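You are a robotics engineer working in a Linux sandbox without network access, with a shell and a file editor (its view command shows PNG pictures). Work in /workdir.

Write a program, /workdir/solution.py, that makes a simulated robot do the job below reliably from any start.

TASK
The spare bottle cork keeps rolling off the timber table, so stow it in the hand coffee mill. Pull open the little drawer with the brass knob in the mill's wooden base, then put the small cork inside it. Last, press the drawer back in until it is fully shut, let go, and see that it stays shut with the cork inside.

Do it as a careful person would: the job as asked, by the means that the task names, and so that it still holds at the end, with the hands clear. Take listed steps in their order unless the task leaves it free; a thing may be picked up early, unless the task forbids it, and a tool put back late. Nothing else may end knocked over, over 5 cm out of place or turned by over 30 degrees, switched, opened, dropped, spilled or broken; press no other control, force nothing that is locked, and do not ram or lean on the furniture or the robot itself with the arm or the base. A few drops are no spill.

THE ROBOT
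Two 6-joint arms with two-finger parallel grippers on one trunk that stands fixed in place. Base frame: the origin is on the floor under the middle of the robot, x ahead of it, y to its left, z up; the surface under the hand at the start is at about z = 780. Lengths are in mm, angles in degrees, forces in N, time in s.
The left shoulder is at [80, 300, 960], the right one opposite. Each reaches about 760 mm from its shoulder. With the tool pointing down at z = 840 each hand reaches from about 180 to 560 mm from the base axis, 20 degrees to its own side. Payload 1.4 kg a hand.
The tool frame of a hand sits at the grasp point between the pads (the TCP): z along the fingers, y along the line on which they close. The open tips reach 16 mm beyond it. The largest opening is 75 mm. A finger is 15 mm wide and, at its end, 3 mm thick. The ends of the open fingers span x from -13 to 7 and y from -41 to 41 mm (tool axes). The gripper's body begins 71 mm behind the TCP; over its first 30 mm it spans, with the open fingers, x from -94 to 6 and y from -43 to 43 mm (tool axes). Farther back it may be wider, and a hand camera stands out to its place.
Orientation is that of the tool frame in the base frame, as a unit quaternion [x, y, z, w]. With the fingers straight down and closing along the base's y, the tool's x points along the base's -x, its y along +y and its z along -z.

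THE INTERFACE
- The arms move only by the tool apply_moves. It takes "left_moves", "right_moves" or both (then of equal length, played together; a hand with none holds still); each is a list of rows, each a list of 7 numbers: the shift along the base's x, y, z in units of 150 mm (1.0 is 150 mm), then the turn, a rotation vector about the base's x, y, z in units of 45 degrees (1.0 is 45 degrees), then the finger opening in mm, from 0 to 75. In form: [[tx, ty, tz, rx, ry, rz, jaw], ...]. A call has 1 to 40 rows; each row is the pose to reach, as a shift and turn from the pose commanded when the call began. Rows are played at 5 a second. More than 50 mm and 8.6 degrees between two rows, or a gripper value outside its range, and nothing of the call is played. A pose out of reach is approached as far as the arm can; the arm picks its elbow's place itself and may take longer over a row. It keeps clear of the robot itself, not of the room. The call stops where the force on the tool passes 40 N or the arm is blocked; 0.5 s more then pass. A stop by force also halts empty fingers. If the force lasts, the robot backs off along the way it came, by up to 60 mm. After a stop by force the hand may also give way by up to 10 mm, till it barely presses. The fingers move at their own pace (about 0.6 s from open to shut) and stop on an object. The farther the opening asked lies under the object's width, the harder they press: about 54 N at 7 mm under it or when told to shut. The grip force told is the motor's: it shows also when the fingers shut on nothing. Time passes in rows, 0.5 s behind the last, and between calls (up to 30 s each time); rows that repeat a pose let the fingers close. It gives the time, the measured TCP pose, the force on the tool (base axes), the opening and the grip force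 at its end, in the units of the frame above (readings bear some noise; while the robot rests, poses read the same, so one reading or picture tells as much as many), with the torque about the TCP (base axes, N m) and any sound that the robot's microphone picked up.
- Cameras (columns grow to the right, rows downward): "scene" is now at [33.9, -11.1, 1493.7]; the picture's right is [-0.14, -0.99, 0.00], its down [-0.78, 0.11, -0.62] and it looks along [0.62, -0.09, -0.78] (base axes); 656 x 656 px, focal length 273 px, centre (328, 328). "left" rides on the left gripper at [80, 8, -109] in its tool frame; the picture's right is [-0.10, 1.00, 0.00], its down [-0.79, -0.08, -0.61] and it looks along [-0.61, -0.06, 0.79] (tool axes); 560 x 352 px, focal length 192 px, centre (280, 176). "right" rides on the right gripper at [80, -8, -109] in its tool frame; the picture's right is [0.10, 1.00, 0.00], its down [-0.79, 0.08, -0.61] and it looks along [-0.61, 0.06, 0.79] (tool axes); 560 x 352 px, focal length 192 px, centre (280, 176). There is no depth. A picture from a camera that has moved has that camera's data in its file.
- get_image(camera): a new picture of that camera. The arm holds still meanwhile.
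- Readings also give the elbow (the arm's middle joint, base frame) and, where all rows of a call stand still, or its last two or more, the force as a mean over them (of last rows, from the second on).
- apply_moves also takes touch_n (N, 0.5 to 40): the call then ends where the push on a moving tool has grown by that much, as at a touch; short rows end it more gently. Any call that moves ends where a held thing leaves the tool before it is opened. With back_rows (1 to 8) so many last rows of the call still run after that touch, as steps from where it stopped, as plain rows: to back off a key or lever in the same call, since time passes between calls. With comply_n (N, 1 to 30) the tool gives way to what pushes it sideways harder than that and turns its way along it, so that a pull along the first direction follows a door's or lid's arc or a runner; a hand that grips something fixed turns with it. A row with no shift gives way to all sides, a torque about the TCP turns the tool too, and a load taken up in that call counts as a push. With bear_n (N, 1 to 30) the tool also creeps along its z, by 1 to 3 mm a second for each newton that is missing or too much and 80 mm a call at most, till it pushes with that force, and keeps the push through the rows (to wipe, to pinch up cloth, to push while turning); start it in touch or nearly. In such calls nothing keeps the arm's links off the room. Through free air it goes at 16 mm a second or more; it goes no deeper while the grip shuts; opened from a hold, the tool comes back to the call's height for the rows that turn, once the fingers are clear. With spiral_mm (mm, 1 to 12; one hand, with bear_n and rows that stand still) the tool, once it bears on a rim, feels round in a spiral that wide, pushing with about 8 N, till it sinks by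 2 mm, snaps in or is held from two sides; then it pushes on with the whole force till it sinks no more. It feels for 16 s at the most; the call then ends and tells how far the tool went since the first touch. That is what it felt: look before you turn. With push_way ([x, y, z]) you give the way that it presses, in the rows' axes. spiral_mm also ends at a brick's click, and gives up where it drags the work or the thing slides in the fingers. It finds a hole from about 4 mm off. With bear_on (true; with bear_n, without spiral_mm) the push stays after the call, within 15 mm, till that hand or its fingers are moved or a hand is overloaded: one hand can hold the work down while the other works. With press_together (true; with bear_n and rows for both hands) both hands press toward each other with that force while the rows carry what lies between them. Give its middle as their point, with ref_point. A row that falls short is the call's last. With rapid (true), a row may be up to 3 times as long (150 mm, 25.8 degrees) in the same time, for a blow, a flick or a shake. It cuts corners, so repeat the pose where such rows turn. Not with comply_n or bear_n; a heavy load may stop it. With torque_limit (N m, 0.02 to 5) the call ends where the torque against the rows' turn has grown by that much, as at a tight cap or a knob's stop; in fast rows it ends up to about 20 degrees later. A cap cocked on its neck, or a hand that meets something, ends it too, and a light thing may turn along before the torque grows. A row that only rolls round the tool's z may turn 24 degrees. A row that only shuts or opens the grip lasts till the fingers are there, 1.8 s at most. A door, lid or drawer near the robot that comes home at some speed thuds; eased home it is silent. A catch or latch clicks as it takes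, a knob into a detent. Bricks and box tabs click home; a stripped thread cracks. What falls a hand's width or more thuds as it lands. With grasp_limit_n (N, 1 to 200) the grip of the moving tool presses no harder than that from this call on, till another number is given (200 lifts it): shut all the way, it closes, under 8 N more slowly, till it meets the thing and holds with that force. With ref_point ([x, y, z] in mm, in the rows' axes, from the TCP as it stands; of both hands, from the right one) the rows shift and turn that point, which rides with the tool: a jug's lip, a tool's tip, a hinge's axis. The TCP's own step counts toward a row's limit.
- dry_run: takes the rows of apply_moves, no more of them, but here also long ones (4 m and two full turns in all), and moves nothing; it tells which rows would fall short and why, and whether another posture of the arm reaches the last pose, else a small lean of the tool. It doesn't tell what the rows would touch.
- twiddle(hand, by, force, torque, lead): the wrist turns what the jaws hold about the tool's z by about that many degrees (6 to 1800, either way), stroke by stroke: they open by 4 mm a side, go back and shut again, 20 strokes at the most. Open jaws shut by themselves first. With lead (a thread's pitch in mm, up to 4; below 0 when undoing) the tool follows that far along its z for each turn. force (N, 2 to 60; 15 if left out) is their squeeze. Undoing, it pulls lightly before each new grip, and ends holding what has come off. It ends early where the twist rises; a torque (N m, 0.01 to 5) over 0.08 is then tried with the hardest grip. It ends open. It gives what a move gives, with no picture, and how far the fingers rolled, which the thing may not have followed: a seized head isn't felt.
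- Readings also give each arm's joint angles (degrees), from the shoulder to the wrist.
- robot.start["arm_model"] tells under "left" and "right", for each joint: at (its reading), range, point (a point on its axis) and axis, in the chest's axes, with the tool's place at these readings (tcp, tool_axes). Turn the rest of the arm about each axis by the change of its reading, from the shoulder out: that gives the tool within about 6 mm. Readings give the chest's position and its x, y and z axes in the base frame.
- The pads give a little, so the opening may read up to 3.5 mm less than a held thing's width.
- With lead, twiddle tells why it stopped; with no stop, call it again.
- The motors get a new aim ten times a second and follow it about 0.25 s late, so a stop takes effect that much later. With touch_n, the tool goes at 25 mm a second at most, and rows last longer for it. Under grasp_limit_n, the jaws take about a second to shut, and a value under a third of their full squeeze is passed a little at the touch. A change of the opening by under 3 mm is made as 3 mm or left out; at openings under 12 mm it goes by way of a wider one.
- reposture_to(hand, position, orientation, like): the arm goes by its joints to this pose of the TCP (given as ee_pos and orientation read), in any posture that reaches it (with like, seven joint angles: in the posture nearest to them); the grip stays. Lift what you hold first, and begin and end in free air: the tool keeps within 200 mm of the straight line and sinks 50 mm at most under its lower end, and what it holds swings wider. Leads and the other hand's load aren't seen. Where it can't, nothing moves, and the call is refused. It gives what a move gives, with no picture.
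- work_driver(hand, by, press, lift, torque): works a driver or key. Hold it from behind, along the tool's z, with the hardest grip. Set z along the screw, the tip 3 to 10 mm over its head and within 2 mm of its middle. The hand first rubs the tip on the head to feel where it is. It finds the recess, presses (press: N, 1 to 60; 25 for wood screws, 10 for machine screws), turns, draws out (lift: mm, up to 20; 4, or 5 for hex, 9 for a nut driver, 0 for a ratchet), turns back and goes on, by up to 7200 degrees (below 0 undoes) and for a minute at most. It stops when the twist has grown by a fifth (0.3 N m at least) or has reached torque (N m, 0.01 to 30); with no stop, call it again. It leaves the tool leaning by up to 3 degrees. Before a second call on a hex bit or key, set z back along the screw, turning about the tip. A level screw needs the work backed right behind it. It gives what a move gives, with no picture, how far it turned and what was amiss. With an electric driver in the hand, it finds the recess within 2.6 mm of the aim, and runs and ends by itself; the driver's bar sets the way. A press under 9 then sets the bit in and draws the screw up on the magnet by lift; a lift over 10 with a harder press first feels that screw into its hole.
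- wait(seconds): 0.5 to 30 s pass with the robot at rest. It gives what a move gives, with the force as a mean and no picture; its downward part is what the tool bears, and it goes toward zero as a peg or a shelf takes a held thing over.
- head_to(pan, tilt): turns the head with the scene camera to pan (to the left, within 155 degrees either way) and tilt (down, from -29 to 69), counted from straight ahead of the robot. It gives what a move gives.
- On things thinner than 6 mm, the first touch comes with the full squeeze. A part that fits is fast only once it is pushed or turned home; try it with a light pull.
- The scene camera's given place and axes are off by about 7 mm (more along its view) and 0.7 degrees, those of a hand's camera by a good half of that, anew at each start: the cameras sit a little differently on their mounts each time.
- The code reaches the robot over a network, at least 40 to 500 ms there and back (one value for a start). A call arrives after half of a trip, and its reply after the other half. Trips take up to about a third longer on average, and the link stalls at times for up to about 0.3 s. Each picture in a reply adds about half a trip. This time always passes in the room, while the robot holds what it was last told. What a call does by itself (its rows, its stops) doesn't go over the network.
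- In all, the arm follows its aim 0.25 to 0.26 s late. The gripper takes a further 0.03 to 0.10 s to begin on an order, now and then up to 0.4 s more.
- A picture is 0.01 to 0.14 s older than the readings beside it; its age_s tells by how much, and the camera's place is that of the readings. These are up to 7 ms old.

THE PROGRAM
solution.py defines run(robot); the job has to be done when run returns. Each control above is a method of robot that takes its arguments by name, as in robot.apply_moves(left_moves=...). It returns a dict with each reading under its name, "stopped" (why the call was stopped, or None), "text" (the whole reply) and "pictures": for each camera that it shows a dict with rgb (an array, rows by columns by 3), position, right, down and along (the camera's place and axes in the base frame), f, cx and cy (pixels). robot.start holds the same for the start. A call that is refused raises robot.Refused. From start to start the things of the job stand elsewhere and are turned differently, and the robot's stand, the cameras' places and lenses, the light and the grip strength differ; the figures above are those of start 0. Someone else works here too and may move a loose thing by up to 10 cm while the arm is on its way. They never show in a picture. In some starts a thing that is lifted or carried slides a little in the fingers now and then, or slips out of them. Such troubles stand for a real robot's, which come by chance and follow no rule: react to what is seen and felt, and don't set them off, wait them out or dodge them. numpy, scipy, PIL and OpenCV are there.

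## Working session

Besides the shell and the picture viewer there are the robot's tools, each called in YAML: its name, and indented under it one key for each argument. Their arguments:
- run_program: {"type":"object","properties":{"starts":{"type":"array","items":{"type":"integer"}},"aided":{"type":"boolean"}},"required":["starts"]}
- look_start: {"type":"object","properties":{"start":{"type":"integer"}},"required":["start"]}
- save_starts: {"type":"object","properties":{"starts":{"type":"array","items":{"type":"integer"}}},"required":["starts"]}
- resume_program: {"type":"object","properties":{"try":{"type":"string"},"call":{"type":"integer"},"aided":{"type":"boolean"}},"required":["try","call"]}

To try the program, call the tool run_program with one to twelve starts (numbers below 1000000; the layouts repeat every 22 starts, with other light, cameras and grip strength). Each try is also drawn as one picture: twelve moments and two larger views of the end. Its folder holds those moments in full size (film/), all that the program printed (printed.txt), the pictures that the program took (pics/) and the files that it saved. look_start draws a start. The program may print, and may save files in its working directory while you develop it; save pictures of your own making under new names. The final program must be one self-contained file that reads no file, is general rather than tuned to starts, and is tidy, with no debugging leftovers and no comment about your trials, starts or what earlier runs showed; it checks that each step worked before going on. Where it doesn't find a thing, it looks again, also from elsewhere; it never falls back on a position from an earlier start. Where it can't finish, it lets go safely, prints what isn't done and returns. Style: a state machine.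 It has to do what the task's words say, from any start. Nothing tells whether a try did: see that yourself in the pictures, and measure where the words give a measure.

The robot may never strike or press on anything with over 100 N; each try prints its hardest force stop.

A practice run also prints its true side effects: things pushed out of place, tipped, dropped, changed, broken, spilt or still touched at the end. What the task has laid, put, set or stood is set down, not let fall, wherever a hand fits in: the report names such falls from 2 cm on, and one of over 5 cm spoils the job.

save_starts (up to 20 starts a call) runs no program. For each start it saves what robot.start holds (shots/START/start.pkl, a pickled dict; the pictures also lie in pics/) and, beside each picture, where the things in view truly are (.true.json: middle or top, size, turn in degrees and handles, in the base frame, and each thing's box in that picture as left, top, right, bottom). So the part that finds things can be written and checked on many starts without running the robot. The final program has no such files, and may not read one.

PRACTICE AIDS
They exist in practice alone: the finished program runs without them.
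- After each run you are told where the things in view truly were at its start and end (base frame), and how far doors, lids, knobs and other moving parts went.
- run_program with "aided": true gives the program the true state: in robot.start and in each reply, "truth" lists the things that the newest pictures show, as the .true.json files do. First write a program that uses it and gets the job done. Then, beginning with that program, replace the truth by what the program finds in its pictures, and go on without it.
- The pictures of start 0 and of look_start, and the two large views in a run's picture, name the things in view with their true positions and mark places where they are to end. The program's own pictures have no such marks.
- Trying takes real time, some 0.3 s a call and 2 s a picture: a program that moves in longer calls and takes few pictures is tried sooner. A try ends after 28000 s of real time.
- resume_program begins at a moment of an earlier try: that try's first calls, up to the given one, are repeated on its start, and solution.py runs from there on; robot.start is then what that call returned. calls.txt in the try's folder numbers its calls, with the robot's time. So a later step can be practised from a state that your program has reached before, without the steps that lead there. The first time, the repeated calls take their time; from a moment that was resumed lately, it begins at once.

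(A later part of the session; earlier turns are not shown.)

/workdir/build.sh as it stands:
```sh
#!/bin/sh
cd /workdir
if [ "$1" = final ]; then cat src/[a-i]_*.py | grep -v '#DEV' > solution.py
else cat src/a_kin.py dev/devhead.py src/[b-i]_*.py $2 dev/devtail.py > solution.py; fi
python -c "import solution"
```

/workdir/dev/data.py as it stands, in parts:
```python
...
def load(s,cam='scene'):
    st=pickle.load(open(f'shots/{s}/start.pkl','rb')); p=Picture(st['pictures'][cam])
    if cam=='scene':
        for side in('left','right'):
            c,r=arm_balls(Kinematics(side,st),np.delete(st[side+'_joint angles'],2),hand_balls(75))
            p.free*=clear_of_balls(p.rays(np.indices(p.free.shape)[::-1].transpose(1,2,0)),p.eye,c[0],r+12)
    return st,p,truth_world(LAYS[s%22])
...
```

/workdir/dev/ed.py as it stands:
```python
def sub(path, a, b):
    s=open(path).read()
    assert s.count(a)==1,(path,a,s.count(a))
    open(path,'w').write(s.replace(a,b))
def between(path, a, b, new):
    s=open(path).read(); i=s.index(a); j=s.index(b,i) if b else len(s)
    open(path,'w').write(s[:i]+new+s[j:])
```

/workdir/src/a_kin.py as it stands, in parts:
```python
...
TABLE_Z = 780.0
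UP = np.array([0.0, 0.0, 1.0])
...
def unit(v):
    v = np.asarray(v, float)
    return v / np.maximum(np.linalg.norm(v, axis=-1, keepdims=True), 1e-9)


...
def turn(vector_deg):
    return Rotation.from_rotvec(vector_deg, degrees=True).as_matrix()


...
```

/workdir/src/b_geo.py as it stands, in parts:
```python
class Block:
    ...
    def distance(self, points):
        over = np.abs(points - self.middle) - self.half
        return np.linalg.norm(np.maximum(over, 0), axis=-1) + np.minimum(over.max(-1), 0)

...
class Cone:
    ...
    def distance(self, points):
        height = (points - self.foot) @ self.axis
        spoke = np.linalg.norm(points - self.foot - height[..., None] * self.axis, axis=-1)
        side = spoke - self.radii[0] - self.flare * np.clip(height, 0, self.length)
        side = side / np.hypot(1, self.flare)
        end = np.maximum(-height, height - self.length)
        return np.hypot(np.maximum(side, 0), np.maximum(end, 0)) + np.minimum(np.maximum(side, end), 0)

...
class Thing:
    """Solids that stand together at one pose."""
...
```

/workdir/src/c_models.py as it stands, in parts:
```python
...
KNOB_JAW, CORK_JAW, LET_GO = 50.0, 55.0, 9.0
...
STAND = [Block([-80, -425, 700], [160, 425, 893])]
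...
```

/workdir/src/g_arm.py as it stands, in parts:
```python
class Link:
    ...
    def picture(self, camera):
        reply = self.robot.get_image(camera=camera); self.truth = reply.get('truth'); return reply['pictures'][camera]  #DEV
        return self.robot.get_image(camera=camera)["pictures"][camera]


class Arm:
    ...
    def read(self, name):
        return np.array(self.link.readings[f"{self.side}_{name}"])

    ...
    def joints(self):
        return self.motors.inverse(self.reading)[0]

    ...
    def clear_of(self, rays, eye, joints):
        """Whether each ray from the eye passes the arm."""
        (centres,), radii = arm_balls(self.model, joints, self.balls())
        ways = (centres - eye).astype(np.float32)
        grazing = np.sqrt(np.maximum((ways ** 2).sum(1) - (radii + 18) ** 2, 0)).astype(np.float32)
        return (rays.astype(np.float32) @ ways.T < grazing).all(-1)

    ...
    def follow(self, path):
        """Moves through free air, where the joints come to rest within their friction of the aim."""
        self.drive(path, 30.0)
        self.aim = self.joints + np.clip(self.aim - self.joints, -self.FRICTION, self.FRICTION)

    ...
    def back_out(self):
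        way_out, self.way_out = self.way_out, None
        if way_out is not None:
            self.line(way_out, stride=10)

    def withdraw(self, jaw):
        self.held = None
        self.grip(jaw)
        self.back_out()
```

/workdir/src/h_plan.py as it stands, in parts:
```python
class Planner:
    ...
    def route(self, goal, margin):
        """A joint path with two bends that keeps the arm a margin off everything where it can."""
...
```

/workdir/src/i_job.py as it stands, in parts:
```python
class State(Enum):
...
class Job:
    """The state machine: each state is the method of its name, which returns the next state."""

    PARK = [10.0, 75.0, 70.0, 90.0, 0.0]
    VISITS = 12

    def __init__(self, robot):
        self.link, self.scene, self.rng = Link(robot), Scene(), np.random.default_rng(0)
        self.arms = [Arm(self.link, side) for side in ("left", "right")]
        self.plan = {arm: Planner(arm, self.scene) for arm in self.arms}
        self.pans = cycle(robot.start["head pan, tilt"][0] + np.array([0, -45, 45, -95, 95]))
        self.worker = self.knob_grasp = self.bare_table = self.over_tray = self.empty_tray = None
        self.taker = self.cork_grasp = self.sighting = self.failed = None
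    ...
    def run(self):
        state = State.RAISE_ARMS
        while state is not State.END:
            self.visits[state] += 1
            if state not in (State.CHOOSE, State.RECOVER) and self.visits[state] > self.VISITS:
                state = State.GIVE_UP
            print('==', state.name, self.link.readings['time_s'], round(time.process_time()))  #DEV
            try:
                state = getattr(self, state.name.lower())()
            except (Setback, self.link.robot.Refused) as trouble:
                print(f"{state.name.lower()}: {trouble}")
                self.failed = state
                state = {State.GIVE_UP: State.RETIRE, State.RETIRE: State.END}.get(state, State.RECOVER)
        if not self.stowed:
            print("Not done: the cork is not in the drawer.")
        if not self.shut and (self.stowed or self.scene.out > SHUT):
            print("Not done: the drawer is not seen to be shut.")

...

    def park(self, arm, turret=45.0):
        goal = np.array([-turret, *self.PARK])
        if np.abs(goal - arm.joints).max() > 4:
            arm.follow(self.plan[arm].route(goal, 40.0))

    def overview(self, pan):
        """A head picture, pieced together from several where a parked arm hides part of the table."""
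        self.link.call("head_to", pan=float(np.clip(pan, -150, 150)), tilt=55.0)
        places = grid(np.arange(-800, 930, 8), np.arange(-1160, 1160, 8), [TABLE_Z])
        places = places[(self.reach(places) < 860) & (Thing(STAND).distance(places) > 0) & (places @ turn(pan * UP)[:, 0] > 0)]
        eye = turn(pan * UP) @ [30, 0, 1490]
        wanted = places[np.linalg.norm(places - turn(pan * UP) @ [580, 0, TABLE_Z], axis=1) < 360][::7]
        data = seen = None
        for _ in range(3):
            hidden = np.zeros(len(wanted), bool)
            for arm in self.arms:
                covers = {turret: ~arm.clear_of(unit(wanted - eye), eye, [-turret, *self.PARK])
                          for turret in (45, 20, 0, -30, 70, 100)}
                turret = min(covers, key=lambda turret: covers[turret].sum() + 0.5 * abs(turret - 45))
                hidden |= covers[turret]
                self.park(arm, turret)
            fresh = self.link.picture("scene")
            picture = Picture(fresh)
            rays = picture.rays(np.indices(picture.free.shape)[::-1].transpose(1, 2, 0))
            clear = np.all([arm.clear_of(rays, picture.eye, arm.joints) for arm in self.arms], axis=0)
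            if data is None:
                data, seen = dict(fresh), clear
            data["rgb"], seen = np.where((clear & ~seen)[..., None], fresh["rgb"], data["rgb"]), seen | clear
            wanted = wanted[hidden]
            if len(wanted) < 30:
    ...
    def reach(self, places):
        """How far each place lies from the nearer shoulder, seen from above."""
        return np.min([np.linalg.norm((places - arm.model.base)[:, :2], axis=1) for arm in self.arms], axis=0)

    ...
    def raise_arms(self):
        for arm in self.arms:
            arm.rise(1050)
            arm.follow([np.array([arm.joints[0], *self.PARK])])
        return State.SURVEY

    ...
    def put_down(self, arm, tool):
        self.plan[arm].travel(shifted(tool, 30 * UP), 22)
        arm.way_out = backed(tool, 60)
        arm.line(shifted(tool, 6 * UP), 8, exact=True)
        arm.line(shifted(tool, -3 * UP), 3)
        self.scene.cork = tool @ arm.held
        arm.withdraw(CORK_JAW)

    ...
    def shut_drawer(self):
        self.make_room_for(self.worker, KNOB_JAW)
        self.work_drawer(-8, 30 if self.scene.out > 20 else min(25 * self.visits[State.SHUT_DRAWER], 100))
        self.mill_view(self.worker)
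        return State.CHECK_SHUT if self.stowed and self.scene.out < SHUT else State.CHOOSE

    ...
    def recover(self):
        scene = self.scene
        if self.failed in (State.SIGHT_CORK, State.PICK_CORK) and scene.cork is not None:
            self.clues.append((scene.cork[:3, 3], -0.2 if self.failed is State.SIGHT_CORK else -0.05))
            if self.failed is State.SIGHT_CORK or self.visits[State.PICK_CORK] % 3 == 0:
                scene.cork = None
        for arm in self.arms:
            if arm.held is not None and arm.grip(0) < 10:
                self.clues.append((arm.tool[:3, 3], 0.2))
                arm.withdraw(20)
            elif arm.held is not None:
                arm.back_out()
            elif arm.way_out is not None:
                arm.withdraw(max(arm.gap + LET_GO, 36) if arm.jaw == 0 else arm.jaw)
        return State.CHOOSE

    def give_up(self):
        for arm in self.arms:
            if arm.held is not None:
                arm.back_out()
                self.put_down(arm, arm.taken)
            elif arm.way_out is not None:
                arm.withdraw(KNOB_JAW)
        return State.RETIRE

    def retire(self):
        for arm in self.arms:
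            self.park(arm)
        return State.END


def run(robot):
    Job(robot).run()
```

```bash
cd /workdir && grep -n 'DROP\|cork cand\|cork seen\|^mill\|^[a-z_]*: ' runs/016_start10/trace.txt | cut -c1-200; cat dev/pick.py; cat dev/brief.sh dev/ends.sh
```

```text
11:mill [ 295.9 -677.8  780. ] [  -0.   -0. -179.]
13:cork candidates [(0.57, [68.0, -562.0], 0), (0.19, [96.0, -696.0], 1), (0.19, [88.0, -696.0], 1)]
25:cork seen 9.0 [  0. -17.   3.] [0. 0. 1.] [  67.9 -562.3  789.6]
58:cork seen 4.3 [ 1. -0.  2.] [0. 0. 1.] [  68.2 -579.1  792.8]
62:cork seen 14.2 [ 0.  0. -0.] [0. 0. 1.] [  69.6 -579.4  794.9]
63:cork seen 9.7 [-6.  0.  2.] [0. 0. 1.] [  70.  -579.1  794.9]
69:DROP at [  61.5 -583.7  887. ]
70:stow_cork: the cork has left the fingers
84:cork candidates [(0.37, [72.0, -584.0], 1), (0.37, [64.0, -576.0], 1), (0.36, [80.0, -584.0], 1)]
90:cork seen -3.1 [63. 98. -5.] [-0.3 -1.  -0.1] [  72. -584.  795.]
91:sight_cork: the cork does not show where it was thought to be
98:cork candidates [(0.19, [24.0, -584.0], 1), (0.19, [16.0, -584.0], 1), (0.19, [32.0, -584.0], 1)]
104:cork seen -4.6 [110. -44.  -7.] [ 0.   1.  -0.1] [  24. -584.  795.]
105:sight_cork: the cork does not show where it was thought to be
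113:cork candidates [(0.24, [137.0, -706.0], 0), (0.19, [104.0, -712.0], 1), (0.19, [96.0, -712.0], 1)]
120:cork seen -2.8 [-16.  34.  -3.] [-0.  -1.  -0.1] [ 136.9 -706.3  789.6]
121:sight_cork: the cork does not show where it was thought to be
129:cork candidates [(0.24, [149.0, -631.0], 1), (0.17, [16.0, -768.0], 1), (0.16, [-8.0, -712.0], 1)]
136:cork seen -2.9 [-29.  -3.  -2.] [-0.1 -1.  -0.1] [ 148.9 -631.3  795. ]
137:sight_cork: the cork does not show where it was thought to be
144:cork candidates [(0.17, [16.0, -752.0], 1), (0.16, [24.0, -752.0], 1), (0.16, [-13.0, -919.0], 1)]
151:cork seen -4.1 [ 52. 103.   3.] [ 0.8  0.5 -0.1] [  16. -752.  795.]
152:sight_cork: the cork does not show where it was thought to be
160:cork candidates [(0.15, [176.0, -840.0], 1), (0.15, [128.0, -864.0], 1), (0.15, [136.0, -864.0], 1)]
166:cork seen -2.9 [15. 93. -4.] [ 0.3 -1.  -0.1] [ 176. -840.  795.]
167:sight_cork: the cork does not show where it was thought to be
175:cork candidates [(0.16, [-7.0, -934.0], 1), (0.15, [-104.0, -672.0], 1), (0.14, [-112.0, -656.0], 1)]
182:cork seen -2.7 [-124.    7.   -4.] [-1.   0.  -0.1] [  -7.1 -934.3  795. ]
183:sight_cork: the cork does not show where it was thought to be
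190:cork candidates [(0.15, [-96.0, -656.0], 1), (0.15, [-104.0, -656.0], 1), (0.15, [-88.0, -656.0], 1)]
196:cork seen -3.4 [-50.  22. -10.] [-0.1  1.  -0.1] [ -96. -656.  795.]
197:sight_cork: the cork does not show where it was thought to be
205:cork candidates [(0.14, [272.0, -568.0], 1), (0.14, [192.0, -496.0], 1), (0.14, [264.0, -552.0], 1)]
212:cork seen -5.4 [-91. -68.  -1.] [ 0.9 -0.4 -0.1] [ 272. -568.  795.]
213:sight_cork: the cork does not show where it was thought to be
221:cork candidates [(0.13, [-96.0, -504.0], 1), (0.13, [-88.0, -520.0], 1), (0.13, [-112.0, -528.0], 1)]
227:cork seen -3.8 [-53. 112. -11.] [-0.3  1.  -0.1] [ -96. -504.  795.]
228:sight_cork: the cork does not show where it was thought to be
235:cork candidates [(0.13, [144.0, -512.0], 1), (0.13, [152.0, -512.0], 1), (0.13, [136.0, -512.0], 1)]
241:cork seen -1.5 [ 0. 30. -9.] [-0.5 -0.9 -0.1] [ 144. -512.  795.]
242:sight_cork: the cork does not show where it was thought to be
250:cork candidates [(0.11, [120.0, -936.0], 1), (0.11, [248.0, -784.0], 1), (0.11, [112.0, -936.0], 1)]
256:cork seen -0.6 [-107.   24.    2.] [ 0.  -1.  -0.1] [ 120. -936.  795.]
257:sight_cork: the cork does not show where it was thought to be
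265:cork candidates [(0.12, [-120.0, -888.0], 1), (0.11, [-112.0, -888.0], 1), (0.11, [248.0, -792.0], 1)]
272:cork seen -0.2 [120. -32.  -2.] [ 0.2  1.  -0.1] [-120. -888.  795.]
273:sight_cork: the cork does not show where it was thought to be
280:cork candidates [(0.1, [-192.0, -656.0], 1), (0.09, [56.0, -832.0], 1), (0.09, [-184.0, -664.0], 1)]
286:cork seen -1.8 [ 21. -12. -18.] [-1.  -0.  -0.1] [-192. -656.  795.]
287:sight_cork: the cork does not show where it was thought to be
295:cork candidates [(0.09, [48.0, -840.0], 1), (0.09, [56.0, -848.0], 1), (0.08, [40.0, -832.0], 1)]
301:cork seen -4.5 [-44. -92.  -5.] [-0.  -1.  -0.1] [  48. -840.  795.]
302:sight_cork: the cork does not show where it was thought to be
310:cork candidates [(0.11, [248.0, -792.0], 1), (0.1, [232.0, -456.0], 1), (0.09, [240.0, -792.0], 1)]
317:cork seen -1.3 [  16. -115.    3.] [-0.5  0.9 -0.1] [ 248. -792.  795.]
318:sight_cork: the cork does not show where it was thought to be
325:cork candidates [(0.09, [232.0, -472.0], 1), (0.08, [240.0, -480.0], 1), (0.07, [336.0, -528.0], 1)]
332:cork seen 1.5 [-1. 11. -5.] [-0.  -1.  -0.1] [ 232. -472.  795.]
336:sight_cork: no hand has room to take the cork
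344:cork candidates [(0.08, [24.0, -504.0], 1), (0.08, [32.0, -504.0], 1), (0.08, [16.0, -504.0], 1)]
350:cork seen -2.7 [-27. -26.  -3.] [ 0.4 -0.9 -0.1] [  24. -504.  795.]
351:sight_cork: the cork does not show where it was thought to be
359:cork candidates [(0.07, [336.0, -512.0], 1), (0.05, [48.0, -656.0], 1), (0.05, [24.0, -648.0], 1)]
# python dev/pick.py scale cols run:idx ...
import sys; A=sys.argv[1:]
exec(open('dev/corks.py').read().rsplit("if __name__",1)[0])
ims=[]
for a in A[2:]:
    r,i=a.split(':'); L=[e for e in pickle.load(open('runs/'+r.replace('_','_start')+'/log.pkl','rb')) if 'rgb' in e]
    e=L[int(i)] if i.lstrip('-').isdigit() else min((e for e in L if e['kind']==i),key=lambda e:e['score'])
    ims.append(overlay(e,float(A[0])))
sheet(ims,int(A[1]),'dev/m1.png')
#!/bin/sh
# short account of runs
for d in runs/$1*; do echo "#### $d"; grep -v -E '^   |mount|^fix|^clutter|^mill |CHOOSE|^drawer out|RAISE|SURVEY' $(ls $d/trace.txt $d/printed.txt 2>/dev/null | tail -1) | sed -E 's/np.float(32|64)//g; s/([0-9]\.[0-9]{3})[0-9]+/\1/g; s/^== ([A-Z_]+) .*/\1/' | cut -c1-${2:-70} | tr '\n' '|' ; echo; done
#!/bin/sh
for d in runs/$1*; do echo "## $d $(grep -E '^==|DROP|: ' $d/trace.txt | grep -v -E 'CHOOSE|RECOVER|RAISE|SURVEY' | sed -E 's/^== ([A-Z_]+) .*/\1/; s/^[a-z_]+: .*/!/; s/_CORK|_DRAWER//; s/DROP.*/drop/' | tr '\n' ' ')"; done
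```

View /workdir/runs/016_start10/film.png

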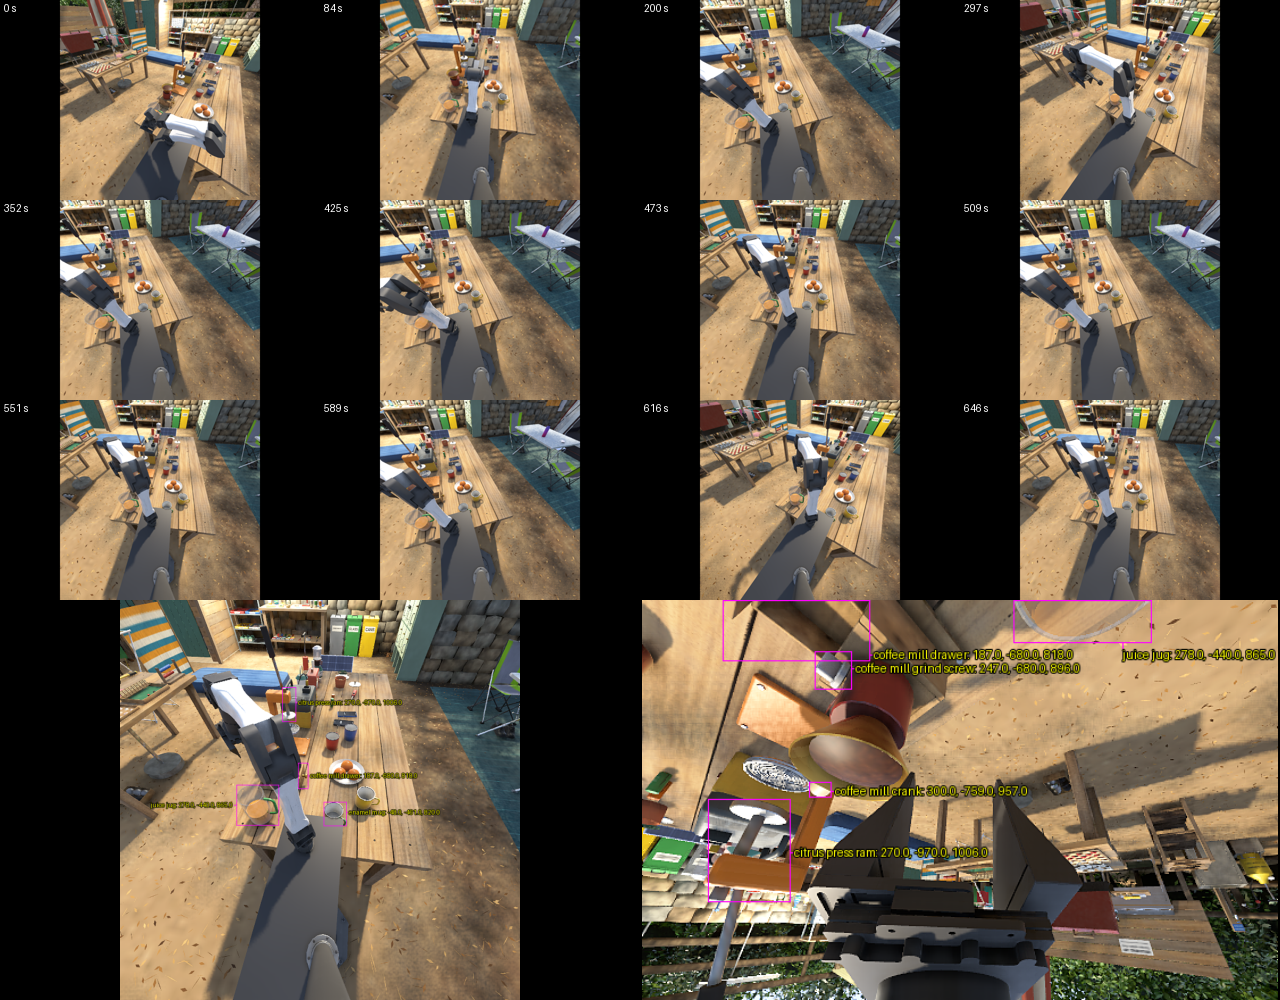

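```bash
cd /workdir && python - <<'E'
import pickle,cv2,numpy as np
L=[e for e in pickle.load(open('runs/016_start10/log.pkl','rb')) if 'rgb' in e]
S=[(i,e) for i,e in enumerate(L) if e['kind']=='scene']
print([i for i,e in S])
ims=[]
for i,e in (S[0],S[1]):
    im=e['rgb'][200:480,190:470]
    ims.append(cv2.resize(im,None,fx=2.8,fy=2.8,interpolation=cv2.INTER_CUBIC))
cv2.imwrite('dev/m1.png',np.hstack(ims)[...,::-1])
E
```

```text
[0, 14, 16, 18, 20, 22, 24, 26, 28, 30, 32, 34, 36, 38, 40, 42, 44, 46, 48, 50]
```

View /workdir/dev/m1.png

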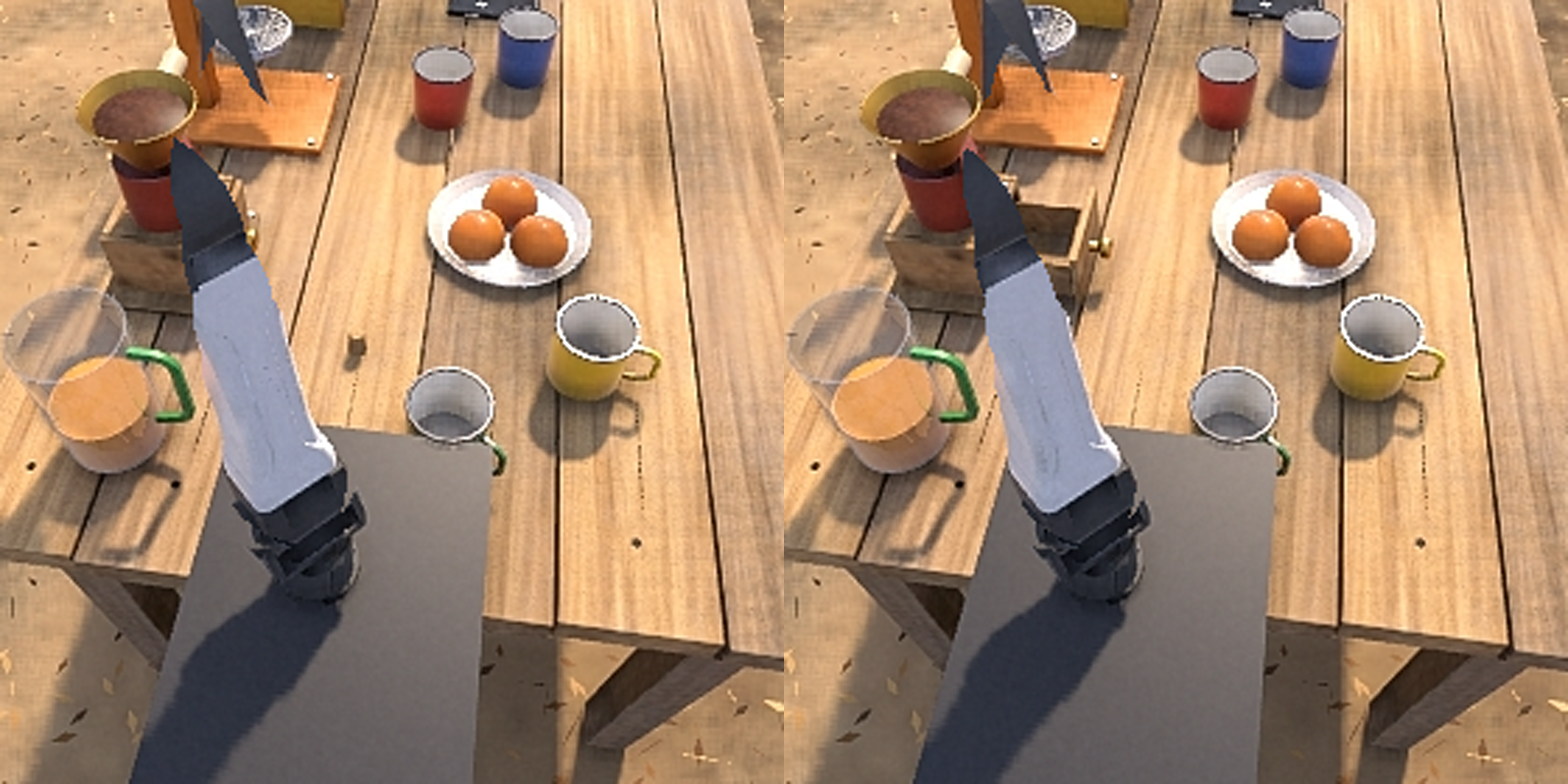

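```bash
cd /workdir && cat dev/ed.py && cp -r src dev/src_ctx4 && python - <<'E'
import pickle
s=pickle.load(open('shots/0/start.pkl','rb'))
print(s['arm_model']['right']['range'])
E
awk 'length>120 && !/#DEV/ {print FILENAME": "FNR": "length}' src/*.py; python -m pyflakes --version; python -m pycodestyle --version
```

```text
def sub(path, a, b):
    s=open(path).read()
    assert s.count(a)==1,(path,a,s.count(a))
    open(path,'w').write(s.replace(a,b))
def between(path, a, b, new):
    s=open(path).read(); i=s.index(a); j=s.index(b,i) if b else len(s)
    open(path,'w').write(s[:i]+new+s[j:])
[[-148.0, 173.0], [-88.0, 118.0], [0.0, 0.0], [2.0, 175.0], [-88.0, 88.0], [2.0, 178.0], [-118.0, 118.0]]
src/a_kin.py: 176: 122
src/e_hand.py: 77: 122
src/h_plan.py: 35: 126
src/h_plan.py: 73: 123
src/h_plan.py: 89: 121
src/h_plan.py: 110: 122
src/h_plan.py: 123: 121
src/h_plan.py: 135: 122
src/i_job.py: 69: 127
src/i_job.py: 136: 125
src/i_job.py: 175: 121
src/i_job.py: 255: 124
src/i_job.py: 345: 121
python3.13: No module named pyflakes
python3.13: No module named pycodestyle
```

```bash
cd /workdir && python - <<'E'
import sys; sys.path.insert(0,'dev')
from ed import *
J='src/i_job.py'
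sub(J,'''    PARK = [10.0, 75.0, 70.0, 90.0, 0.0]
''','''    PARKED = np.array([[turret, lift, elbow, 70.0, 90.0, 0.0]
                       for lift, elbow in ((10, 75), (-30, 105)) for turret in (-45, -20, 0, 30, -70, -100)])
''')
sub(J,'''    def park(self, arm, turret=45.0):
        goal = np.array([-turret, *self.PARK])
        if np.abs(goal - arm.joints).max() > 4:
            arm.follow(self.plan[arm].route(goal, 40.0))
''','''    def park(self, arm, posture=0):
        if np.abs(self.PARKED[posture] - arm.joints).max() > 4:
            arm.follow(self.plan[arm].route(self.PARKED[posture], 40.0))
''')
between(J,'''        places = places[(self.reach(places) < 860)''','''            fresh = self.link.picture("scene")''','''        ahead = turn(pan * UP)[:, 0]
        places = places[(self.reach(places) < 860) & (Thing(STAND).distance(places) > 0) & (places @ ahead > 0)]
        eye = 30 * ahead + 1490 * UP
        wanted = places[np.linalg.norm(places - 580 * ahead - TABLE_Z * UP, axis=1) < 360][::7]
        effort = 0.5 * np.abs(self.PARKED - self.PARKED[0]).sum(1)
        data = seen = None
        for _ in range(3):
            hidden = np.zeros(len(wanted), bool)
            for arm in self.arms:
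                covers = ~np.array([arm.clear_of(unit(wanted - eye), eye, joints) for joints in self.PARKED])
                posture = np.argmin(covers.sum(1) + effort)
                hidden |= covers[posture]
                print('posture', arm.side, self.PARKED[posture], len(wanted), hidden.sum())  #DEV
                self.park(arm, posture)
''')
sub(J,'''arm.follow([np.array([arm.joints[0], *self.PARK])])''','''arm.follow([np.array([arm.joints[0], *self.PARKED[0, 1:]])])''')
between(J,'''    def give_up(self):''','''def run(robot):''','''    def give_up(self):
        for arm in self.arms:
            if arm.held is not None:
                arm.back_out()
                self.put_down(arm, arm.taken)
            arm.let_go()
        if self.scene.out > 10:
            self.shut_drawer()
        return State.RETIRE

    def retire(self):
        for arm in self.arms:
            arm.let_go()
            self.park(arm)
        return State.END


''')
sub(J,'''            elif arm.way_out is not None:
                arm.withdraw(max(arm.gap + LET_GO, 36) if arm.jaw == 0 else arm.jaw)
''','''            else:
                arm.let_go()
''')
sub(J,'''        if not self.stowed:
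            print("Not done: the cork is not in the drawer.")
''','''        if self.scene.mill is None:
            print("Not done: the coffee mill was not found.")
        if not self.stowed:
            print("Not done: the cork is not seen to be in the drawer.")
''')
A='src/g_arm.py'
s=open(A).read()
s+='''
    def let_go(self):
        """Frees the hand from whatever it has reached in for."""
        if self.way_out is not None:
            self.withdraw(self.jaw or max(self.gap + LET_GO, 36))
'''
open(A,'w').write(s)
E
grep -n 'PARK' src/*.py; ./build.sh dev
```

```text
src/i_job.py:26:    PARKED = np.array([[turret, lift, elbow, 70.0, 90.0, 0.0]
src/i_job.py:64:        if np.abs(self.PARKED[posture] - arm.joints).max() > 4:
src/i_job.py:65:            arm.follow(self.plan[arm].route(self.PARKED[posture], 40.0))
src/i_job.py:75:        effort = 0.5 * np.abs(self.PARKED - self.PARKED[0]).sum(1)
src/i_job.py:80:                covers = ~np.array([arm.clear_of(unit(wanted - eye), eye, joints) for joints in self.PARKED])
src/i_job.py:83:                print('posture', arm.side, self.PARKED[posture], len(wanted), hidden.sum())  #DEV
src/i_job.py:238:            arm.follow([np.array([arm.joints[0], *self.PARKED[0, 1:]])])
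```

run_program:
  starts: [45,54,67,44,47,48,49,50]

```text
start 45: the program ran to its end; ended at 279 s after 111 calls; force stops 0; side effects: none; picture: runs/017_start45/film.png
truly, at the start (base frame, mm): coffee mill drawer middle [580.0, 170.0, 818.0], slid to 0.0 (shut 0.0, open 85.0); cork middle [483.0, 71.0, 795.0], turned -107.0 degrees; coffee mill drawer top [580.0, 192.0, 798.0], turned 0.0 degrees; enamel mug middle [476.0, -273.0, 820.0], turned -104.0 degrees; juice jug middle [340.0, 178.0, 865.0], turned 90.0 degrees; enamel mug middle [361.0, -130.0, 820.0], turned -126.0 degrees; coffee mill grind screw middle [580.0, 147.0, 896.0], turned to -0.0 degrees (shut 0.0, open 120.0); coffee mill crank middle [659.0, 200.0, 957.0], turned to -0.0 degrees (shut 0.0, open 360.0); orange half middle [658.0, -205.0, 804.0], turned 0.0 degrees; orange half middle [658.0, -129.0, 804.0], turned 0.0 degrees; enamel plate middle [680.0, -167.0, 789.0], turned 0.0 degrees; orange half middle [724.0, -167.0, 804.0], turned 0.0 degrees
truly, at the end (base frame, mm): coffee mill drawer middle [580.0, 170.0, 818.0], slid to 0.0 (shut 0.0, open 85.0); enamel mug middle [476.0, -273.0, 820.0], turned -104.0 degrees; juice jug middle [340.0, 178.0, 865.0], turned 90.0 degrees
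truly, parts that move: coffee mill drawer slides from 0 (shut) to 85 (open) mm: 0 at the start, 0 to 84.4 on the way, 0 at the end; coffee mill grind screw turns from 0 (shut) to 120 (open) degrees: -0 at the start, -0 to -0 on the way, -0 at the end; coffee mill crank turns from 0 (shut) to 360 (open) degrees: -0 at the start, -0 to -0 on the way, -0 at the end; citrus press ram slides from 0 (shut) to 60 (open) mm: -0 at the start, -0 to -0 on the way, -0 at the end; citrus press lever turns from 0 (shut) to 100 (open) degrees: -0 at the start, -0 to -0 on the way, -0 at the end

start 54: the program ran to its end; ended at 251 s after 101 calls; force stops 0; side effects: none; picture: runs/017_start54/film.png
truly, at the start (base frame, mm): coffee mill drawer middle [270.0, -680.0, 818.0], slid to 0.0 (shut 0.0, open 85.0); cork middle [72.0, -578.0, 795.0], turned -125.0 degrees; juice jug middle [278.0, -440.0, 865.0], turned 0.0 degrees; coffee mill grind screw middle [247.0, -680.0, 896.0], turned to -0.0 degrees (shut 0.0, open 120.0)
truly, at the end (base frame, mm): coffee mill drawer middle [270.0, -680.0, 818.0], slid to -0.0 (shut 0.0, open 85.0); coffee mill grind screw middle [247.0, -680.0, 896.0], turned to -0.0 degrees (shut 0.0, open 120.0); coffee mill crank middle [300.0, -759.0, 957.0], turned to -0.0 degrees (shut 0.0, open 360.0); juice jug middle [278.0, -440.0, 865.0], turned 0.0 degrees; citrus press ram middle [270.0, -970.0, 1006.0], slid to -0.0 (shut 0.0, open 60.0); enamel mug middle [-48.0, -461.0, 820.0], turned 144.0 degrees
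truly, parts that move: coffee mill drawer slides from 0 (shut) to 85 (open) mm: 0 at the start, 0 to 85 on the way, -0 at the end; coffee mill grind screw turns from 0 (shut) to 120 (open) degrees: -0 at the start, -0 to -0 on the way, -0 at the end; coffee mill crank turns from 0 (shut) to 360 (open) degrees: -0 at the start, -0 to -0 on the way, -0 at the end; citrus press ram slides from 0 (shut) to 60 (open) mm: -0 at the start, -0 to -0 on the way, -0 at the end; citrus press lever turns from 0 (shut) to 100 (open) degrees: -0 at the start, -0 to -0 on the way, -0 at the end

start 67: the program ran to its end; ended at 258 s after 115 calls; force stops 0; side effects: none; picture: runs/017_start67/film.png
truly, at the start (base frame, mm): coffee mill drawer middle [580.0, 170.0, 818.0], slid to 0.0 (shut 0.0, open 85.0); cork middle [483.0, 71.0, 795.0], turned -107.0 degrees; coffee mill drawer top [580.0, 192.0, 798.0], turned 0.0 degrees; enamel mug middle [476.0, -273.0, 820.0], turned -104.0 degrees; juice jug middle [340.0, 178.0, 865.0], turned 90.0 degrees; enamel mug middle [361.0, -130.0, 820.0], turned -126.0 degrees; coffee mill grind screw middle [580.0, 147.0, 896.0], turned to -0.0 degrees (shut 0.0, open 120.0); coffee mill crank middle [659.0, 200.0, 957.0], turned to -0.0 degrees (shut 0.0, open 360.0); orange half middle [658.0, -205.0, 804.0], turned 0.0 degrees; orange half middle [658.0, -129.0, 804.0], turned 0.0 degrees; enamel plate middle [680.0, -167.0, 789.0], turned 0.0 degrees; orange half middle [724.0, -167.0, 804.0], turned 0.0 degrees
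truly, at the end (base frame, mm): coffee mill drawer middle [580.0, 170.0, 818.0], slid to -0.0 (shut 0.0, open 85.0); enamel mug middle [476.0, -273.0, 820.0], turned -104.0 degrees; juice jug middle [340.0, 178.0, 865.0], turned 90.0 degrees
truly, parts that move: coffee mill drawer slides from 0 (shut) to 85 (open) mm: 0 at the start, 0 to 85 on the way, -0 at the end; coffee mill grind screw turns from 0 (shut) to 120 (open) degrees: -0 at the start, -0 to -0 on the way, -0 at the end; coffee mill crank turns from 0 (shut) to 360 (open) degrees: -0 at the start, -0 to -0 on the way, -0 at the end; citrus press ram slides from 0 (shut) to 60 (open) mm: -0 at the start, -0 to -0 on the way, -0 at the end

start 44: the program ran to its end; ended at 198 s after 94 calls; force stops 0; side effects: none; picture: runs/017_start44/film.png
truly, at the start (base frame, mm): coffee mill drawer middle [630.0, 120.0, 818.0], slid to 0.0 (shut 0.0, open 85.0); cork middle [471.0, 43.0, 795.0], turned -64.0 degrees; coffee mill drawer top [630.0, 142.0, 798.0], turned 0.0 degrees; enamel mug middle [451.0, -226.0, 820.0], turned -104.0 degrees; juice jug middle [390.0, 128.0, 865.0], turned 90.0 degrees; enamel mug middle [336.0, -83.0, 820.0], turned -126.0 degrees; orange half middle [633.0, -158.0, 804.0], turned 0.0 degrees; coffee mill grind screw middle [630.0, 97.0, 896.0], turned to -0.0 degrees (shut 0.0, open 120.0); enamel plate middle [655.0, -120.0, 789.0], turned 0.0 degrees; orange half middle [633.0, -82.0, 804.0], turned 0.0 degrees; coffee mill crank middle [709.0, 150.0, 957.0], turned to -0.0 degrees (shut 0.0, open 360.0); orange half middle [699.0, -120.0, 804.0], turned 0.0 degrees
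truly, at the end (base frame, mm): coffee mill drawer middle [630.0, 120.0, 818.0], slid to 0.0 (shut 0.0, open 85.0); enamel mug middle [451.0, -226.0, 820.0], turned -104.0 degrees
truly, parts that move: coffee mill drawer slides from 0 (shut) to 85 (open) mm: 0 at the start, 0 to 85 on the way, 0 at the end; coffee mill grind screw turns from 0 (shut) to 120 (open) degrees: -0 at the start, -0 to -0 on the way, -0 at the end; coffee mill crank turns from 0 (shut) to 360 (open) degrees: -0 at the start, -0 to -0 on the way, -0 at the end; citrus press ram slides from 0 (shut) to 60 (open) mm: -0 at the start, -0 to -0 on the way, -0 at the end

start 47: the program ran to its end; ended at 239 s after 107 calls; force stops 0; side effects: none; picture: runs/017_start47/film.png
truly, at the start (base frame, mm): coffee mill drawer middle [630.0, 220.0, 818.0], slid to 0.0 (shut 0.0, open 85.0); cork middle [587.0, -15.0, 795.0], turned 154.0 degrees; coffee mill drawer top [630.0, 242.0, 798.0], turned 0.0 degrees; juice jug middle [390.0, 228.0, 865.0], turned 90.0 degrees; enamel mug middle [526.0, -161.0, 820.0], turned -104.0 degrees; enamel mug middle [411.0, -18.0, 820.0], turned -126.0 degrees; coffee mill grind screw middle [630.0, 197.0, 896.0], turned to -0.0 degrees (shut 0.0, open 120.0); coffee mill crank middle [709.0, 250.0, 957.0], turned to -0.0 degrees (shut 0.0, open 360.0); orange half middle [708.0, -93.0, 804.0], turned 0.0 degrees; enamel plate middle [730.0, -55.0, 789.0], turned 0.0 degrees; orange half middle [708.0, -17.0, 804.0], turned 0.0 degrees
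truly, at the end (base frame, mm): coffee mill drawer middle [630.0, 220.0, 818.0], slid to 0.0 (shut 0.0, open 85.0); juice jug middle [390.0, 228.0, 865.0], turned 90.0 degrees
truly, parts that move: coffee mill drawer slides from 0 (shut) to 85 (open) mm: 0 at the start, 0 to 85 on the way, 0 at the end; coffee mill grind screw turns from 0 (shut) to 120 (open) degrees: -0 at the start, -0 to -0 on the way, -0 at the end; coffee mill crank turns from 0 (shut) to 360 (open) degrees: -0 at the start, -0 to -0 on the way, -0 at the end; citrus press ram slides from 0 (shut) to 60 (open) mm: -0 at the start, -0 to -0 on the way, -0 at the end; citrus press lever turns from 0 (shut) to 100 (open) degrees: -0 at the start, -0 to -0 on the way, -0 at the end

start 48: the program ran to its end; ended at 201 s after 85 calls; force stops 0; side effects: none; picture: runs/017_start48/film.png
truly, at the start (base frame, mm): coffee mill drawer middle [630.0, 220.0, 818.0], slid to 0.0 (shut 0.0, open 85.0); cork middle [325.0, 114.0, 795.0], turned -75.0 degrees; coffee mill drawer top [630.0, 242.0, 798.0], turned 0.0 degrees; juice jug middle [390.0, 228.0, 865.0], turned 90.0 degrees; enamel mug middle [464.0, -126.0, 820.0], turned -104.0 degrees; coffee mill grind screw middle [630.0, 197.0, 896.0], turned to -0.0 degrees (shut 0.0, open 120.0); enamel mug middle [349.0, 17.0, 820.0], turned -126.0 degrees; orange half middle [646.0, -58.0, 804.0], turned 0.0 degrees; coffee mill crank middle [709.0, 250.0, 957.0], turned to -0.0 degrees (shut 0.0, open 360.0); enamel plate middle [668.0, -20.0, 789.0], turned 0.0 degrees; orange half middle [646.0, 18.0, 804.0], turned 0.0 degrees; orange half middle [712.0, -20.0, 804.0], turned 0.0 degrees
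truly, at the end (base frame, mm): coffee mill drawer middle [630.0, 220.0, 818.0], slid to 0.0 (shut 0.0, open 85.0); juice jug middle [390.0, 228.0, 865.0], turned 90.0 degrees
truly, parts that move: coffee mill drawer slides from 0 (shut) to 85 (open) mm: 0 at the start, 0 to 85 on the way, 0 at the end; coffee mill grind screw turns from 0 (shut) to 120 (open) degrees: -0 at the start, -0 to -0 on the way, -0 at the end; coffee mill crank turns from 0 (shut) to 360 (open) degrees: -0 at the start, -0 to -0 on the way, -0 at the end; citrus press ram slides from 0 (shut) to 60 (open) mm: -0 at the start, -0 to -0 on the way, -0 at the end; citrus press lever turns from 0 (shut) to 100 (open) degrees: -0 at the start, -0 to -0 on the way, -0 at the end

start 49: the program ran to its end; ended at 205 s after 96 calls; force stops 0; side effects: none; picture: runs/017_start49/film.png
truly, at the start (base frame, mm): coffee mill drawer middle [630.0, 220.0, 818.0], slid to 0.0 (shut 0.0, open 85.0); cork middle [513.0, 111.0, 795.0], turned -95.0 degrees; coffee mill drawer top [630.0, 242.0, 798.0], turned 0.0 degrees; juice jug middle [390.0, 228.0, 865.0], turned 90.0 degrees; enamel mug middle [454.0, -126.0, 820.0], turned -104.0 degrees; coffee mill grind screw middle [630.0, 197.0, 896.0], turned to -0.0 degrees (shut 0.0, open 120.0); enamel mug middle [339.0, 17.0, 820.0], turned -126.0 degrees; orange half middle [636.0, -58.0, 804.0], turned 0.0 degrees; coffee mill crank middle [709.0, 250.0, 957.0], turned to -0.0 degrees (shut 0.0, open 360.0); enamel plate middle [658.0, -20.0, 789.0], turned 0.0 degrees; orange half middle [636.0, 18.0, 804.0], turned 0.0 degrees; orange half middle [702.0, -20.0, 804.0], turned 0.0 degrees
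truly, at the end (base frame, mm): coffee mill drawer middle [630.0, 220.0, 818.0], slid to -0.0 (shut 0.0, open 85.0); juice jug middle [390.0, 228.0, 865.0], turned 90.0 degrees
truly, parts that move: coffee mill drawer slides from 0 (shut) to 85 (open) mm: 0 at the start, 0 to 84 on the way, -0 at the end; coffee mill grind screw turns from 0 (shut) to 120 (open) degrees: -0 at the start, -0 to -0 on the way, -0 at the end; coffee mill crank turns from 0 (shut) to 360 (open) degrees: -0 at the start, -0 to -0 on the way, -0 at the end; citrus press ram slides from 0 (shut) to 60 (open) mm: -0 at the start, -0 to -0 on the way, -0 at the end; citrus press lever turns from 0 (shut) to 100 (open) degrees: -0 at the start, -0 to -0 on the way, -0 at the end

start 50: the program ran to its end; ended at 250 s after 112 calls; force stops 0; side effects: none; picture: runs/017_start50/film.png
truly, at the start (base frame, mm): coffee mill drawer middle [630.0, 220.0, 818.0], slid to 0.0 (shut 0.0, open 85.0); cork middle [604.0, -144.0, 795.0], turned 22.0 degrees; coffee mill drawer top [630.0, 242.0, 798.0], turned 0.0 degrees; enamel mug middle [526.0, -296.0, 820.0], turned -104.0 degrees; enamel mug middle [411.0, -153.0, 820.0], turned -126.0 degrees; juice jug middle [390.0, 228.0, 865.0], turned 90.0 degrees; orange half middle [708.0, -228.0, 804.0], turned 0.0 degrees; coffee mill grind screw middle [630.0, 197.0, 896.0], turned to -0.0 degrees (shut 0.0, open 120.0); orange half middle [708.0, -152.0, 804.0], turned 0.0 degrees; enamel plate middle [730.0, -190.0, 789.0], turned 0.0 degrees; coffee mill crank middle [709.0, 250.0, 957.0], turned to -0.0 degrees (shut 0.0, open 360.0); orange half middle [774.0, -190.0, 804.0], turned 0.0 degrees
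truly, at the end (base frame, mm): coffee mill drawer middle [630.0, 220.0, 818.0], slid to 0.0 (shut 0.0, open 85.0); juice jug middle [390.0, 228.0, 865.0], turned 90.0 degrees; enamel mug middle [526.0, -296.0, 820.0], turned -104.0 degrees
truly, parts that move: coffee mill drawer slides from 0 (shut) to 85 (open) mm: 0 at the start, 0 to 85 on the way, 0 at the end; coffee mill grind screw turns from 0 (shut) to 120 (open) degrees: -0 at the start, -0 to -0 on the way, -0 at the end; coffee mill crank turns from 0 (shut) to 360 (open) degrees: -0 at the start, -0 to -0 on the way, -0 at the end; citrus press ram slides from 0 (shut) to 60 (open) mm: -0 at the start, -0 to -0 on the way, -0 at the end; citrus press lever turns from 0 (shut) to 100 (open) degrees: -0 at the start, -0 to -0 on the way, -0 at the end
```

```bash
cd /workdir; dev/ends.sh 017; grep -h 'tray change' runs/017*/trace.txt | tr '\n' ' '; echo; for d in runs/017*; do echo $d; grep '^posture' $d/trace.txt | cut -c9-80 | tr -s ' ' | tr '\n' '|'; echo; grep 'cork cand' $d/trace.txt; done; cat > dev/trays.py <<'E'
# python dev/trays.py 017 : the last hand picture of the open tray in each run (works for the final build too)
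import sys,glob,cv2,numpy as np,os,re
print(open(sorted(glob.glob(f'runs/{sys.argv[1]}*'))[0]+'/calls.txt').read()[-2500:])
print(sorted(os.listdir(sorted(glob.glob(f'runs/{sys.argv[1]}*'))[0]+'/pics')))
E
python dev/trays.py 017
```

```text
## runs/017_start44 SIGHT OPEN CHECK_OPEN SIGHT PICK STOW LOOK_IN SHUT CHECK_SHUT RETIRE 
## runs/017_start45 SIGHT PICK SET_DOWN SIGHT OPEN CHECK_OPEN SIGHT PICK STOW LOOK_IN SHUT CHECK_SHUT RETIRE 
## runs/017_start47 SIGHT PICK SET_DOWN SIGHT OPEN CHECK_OPEN SIGHT PICK STOW LOOK_IN SHUT CHECK_SHUT RETIRE 
## runs/017_start48 SIGHT OPEN CHECK_OPEN SIGHT PICK STOW LOOK_IN SHUT CHECK_SHUT RETIRE 
## runs/017_start49 SIGHT OPEN CHECK_OPEN SIGHT PICK STOW LOOK_IN SHUT CHECK_SHUT RETIRE 
## runs/017_start50 SIGHT OPEN CHECK_OPEN SIGHT PICK SET_DOWN SIGHT PICK STOW LOOK_IN SHUT CHECK_SHUT RETIRE 
## runs/017_start54 SIGHT OPEN CHECK_OPEN SIGHT PICK STOW LOOK_IN SHUT CHECK_SHUT RETIRE 
## runs/017_start67 SIGHT PICK SET_DOWN SIGHT OPEN CHECK_OPEN SIGHT PICK STOW LOOK_IN SHUT CHECK_SHUT RETIRE 
tray change 0.81838685 tray change 0.9785898 tray change 0.7506263 tray change 0.9146841 tray change 0.772147 tray change 0.7564679 tray change 0.9182018 tray change 0.21167012 
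runs/017_start44
left [-45. 10. 75. 70. 90. 0.] 897 0|right [-45. 10. 75. 70. 90. 0.] 897 0|left [-45. 10. 75. 70. 90. 0.] 883 0|right [-45. 10. 75. 70. 90. 0.] 883 0|
cork candidates [(0.42, [481.0, 52.0], 1), (0.19, [648.0, -8.0], 1), (0.19, [656.0, -8.0], 1)]
runs/017_start45
left [-45. 10. 75. 70. 90. 0.] 910 0|right [-45. 10. 75. 70. 90. 0.] 910 0|left [-45. 10. 75. 70. 90. 0.] 882 0|right [-45. 10. 75. 70. 90. 0.] 882 0|
cork candidates [(0.58, [480.0, 84.0], 1), (0.2, [592.0, 8.0], 1), (0.2, [600.0, 24.0], 1)]
runs/017_start47
left [-45. 10. 75. 70. 90. 0.] 884 0|right [-45. 10. 75. 70. 90. 0.] 884 0|
cork candidates [(0.61, [586.0, -19.0], 1), (0.2, [624.0, 48.0], 1), (0.2, [640.0, 40.0], 1)]
runs/017_start48
left [-45. 10. 75. 70. 90. 0.] 898 0|right [-45. 10. 75. 70. 90. 0.] 898 0|
cork candidates [(0.34, [313.0, 114.0], 1), (0.19, [608.0, 72.0], 1), (0.19, [600.0, 72.0], 1)]
runs/017_start49
left [-45. 10. 75. 70. 90. 0.] 901 4|right [-45. 10. 75. 70. 90. 0.] 901 4|left [-45. 10. 75. 70. 90. 0.] 883 0|right [-45. 10. 75. 70. 90. 0.] 883 0|
cork candidates [(0.47, [506.0, 110.0], 1), (0.26, [464.0, 110.0], 1), (0.19, [624.0, 80.0], 1)]
runs/017_start50
left [-45. 10. 75. 70. 90. 0.] 903 0|right [-45. 10. 75. 70. 90. 0.] 903 0|
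cork candidates [(0.62, [605.0, -139.0], 1), (0.19, [616.0, 48.0], 1), (0.19, [632.0, 80.0], 1)]
runs/017_start54
left [-45. 10. 75. 70. 90. 0.] 830 0|right [-100. 10. 75. 70. 90. 0.] 830 155|left [-45. 10. 75. 70. 90. 0.] 155 0|right [-20. 10. 75. 70. 90. 0.] 155 110|left [-45. 10. 75. 70. 90. 0.] 110 0|right [-45. 10. 75. 70. 90. 0.] 110 110|left [-45. 10. 75. 70. 90. 0.] 797 0|right [-45. 10. 75. 70. 90. 0.] 797 275|left [-45. 10. 75. 70. 90. 0.] 275 0|right [-100. 10. 75. 70. 90. 0.] 275 178|left [-45. 10. 75. 70. 90. 0.] 178 0|right [ 0. 10. 75. 70. 90. 0.] 178 115|
cork candidates [(0.66, [73.0, -562.0], 1), (0.2, [104.0, -696.0], 1), (0.19, [112.0, -696.0], 1)]
runs/017_start67
left [-45. 10. 75. 70. 90. 0.] 904 0|right [-45. 10. 75. 70. 90. 0.] 904 0|left [-45. 10. 75. 70. 90. 0.] 882 0|right [-45. 10. 75. 70. 90. 0.] 882 0|
cork candidates [(0.6, [470.0, 70.0], 1), (0.23, [446.0, 337.0], 0), (0.19, [600.0, 0.0], 1)]
1 3.5 s apply_moves
2 4.8 s apply_moves
3 8.0 s apply_moves
4 9.3 s apply_moves
5 10.5 s head_to
6 13.7 s apply_moves
7 16.9 s apply_moves
8 17.1 s get_image
9 20.4 s head_to
10 20.5 s get_image
11 30.1 s apply_moves
12 30.2 s get_image
13 36.0 s apply_moves
14 36.1 s get_image
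15 41.4 s apply_moves
16 41.5 s get_image
17 48.9 s apply_moves
18 50.1 s apply_moves
19 50.2 s get_image
20 52.9 s apply_moves
21 54.5 s apply_moves
22 55.7 s apply_moves
23 56.9 s apply_moves
24 58.1 s apply_moves
25 59.3 s apply_moves
26 60.6 s apply_moves
27 61.8 s apply_moves
28 63.1 s apply_moves
29 65.5 s apply_moves
30 67.0 s apply_moves
31 68.4 s apply_moves
32 69.8 s apply_moves
33 71.2 s apply_moves
34 72.6 s apply_moves
35 74.3 s apply_moves
36 76.7 s apply_moves
37 78.9 s apply_moves
38 83.8 s apply_moves
39 84.0 s get_image
40 92.3 s apply_moves
41 92.4 s get_image
42 94.9 s apply_moves
43 96.3 s apply_moves
44 96.5 s get_image
45 98.2 s apply_moves
46 98.3 s get_image
47 99.6 s apply_moves
48 102.8 s apply_moves
49 104.8 s apply_moves
50 110.8 s apply_moves
51 110.9 s get_image
52 113.5 s apply_moves
53 114.9 s apply_moves
54 117.9 s apply_moves
55 119.2 s apply_moves
56 120.2 s apply_moves
57 121.2 s apply_moves
58 122.2 s apply_moves
59 123.2 s apply_moves
60 125.7 s apply_moves
61 128.7 s apply_moves
62 134.2 s apply_moves
63 134.3 s get_image
64 140.4 s apply_moves
65 141.4 s apply_moves
66 141.5 s get_image
67 144.4 s apply_moves
68 145.6 s apply_moves
69 147.5 s apply_moves
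70 148.9 s apply_moves
71 150.2 s apply_moves
72 151.4 s apply_moves
73 152.8 s apply_moves
74 154.1 s apply_moves
75 155.3 s apply_moves
76 156.5 s apply_moves
77 158.9 s apply_moves
78 160.5 s apply_moves
79 161.9 s apply_moves
80 163.4 s apply_moves
81 164.9 s apply_moves
82 166.3 s apply_moves
83 167.7 s apply_moves
84 169.2 s apply_moves
85 170.6 s apply_moves
86 172.6 s apply_moves
87 175.1 s apply_moves
88 177.1 s apply_moves
89 182.1 s apply_moves
90 182.3 s get_image
91 186.8 s wait
92 191.2 s apply_moves
93 191.4 s get_image
94 198.4 s apply_moves

['000_left.json', '000_left.png', '000_right.json', '000_right.png', '000_scene.json', '000_scene.png', '010_scene.json', '010_scene.png', '012_scene.json', '012_scene.png', '015_left.json', '015_left.png', '018_left.json', '018_left.png', '021_left.json', '021_left.png', '025_left.json', '025_left.png', '050_left.json', '050_left.png', '054_left.json', '054_left.png', '057_left.json', '057_left.png', '060_left.json', '060_left.png', '067_left.json', '067_left.png', '082_left.json', '082_left.png', '086_left.json', '086_left.png', '114_left.json', '114_left.png', '118_left.json', '118_left.png']
```

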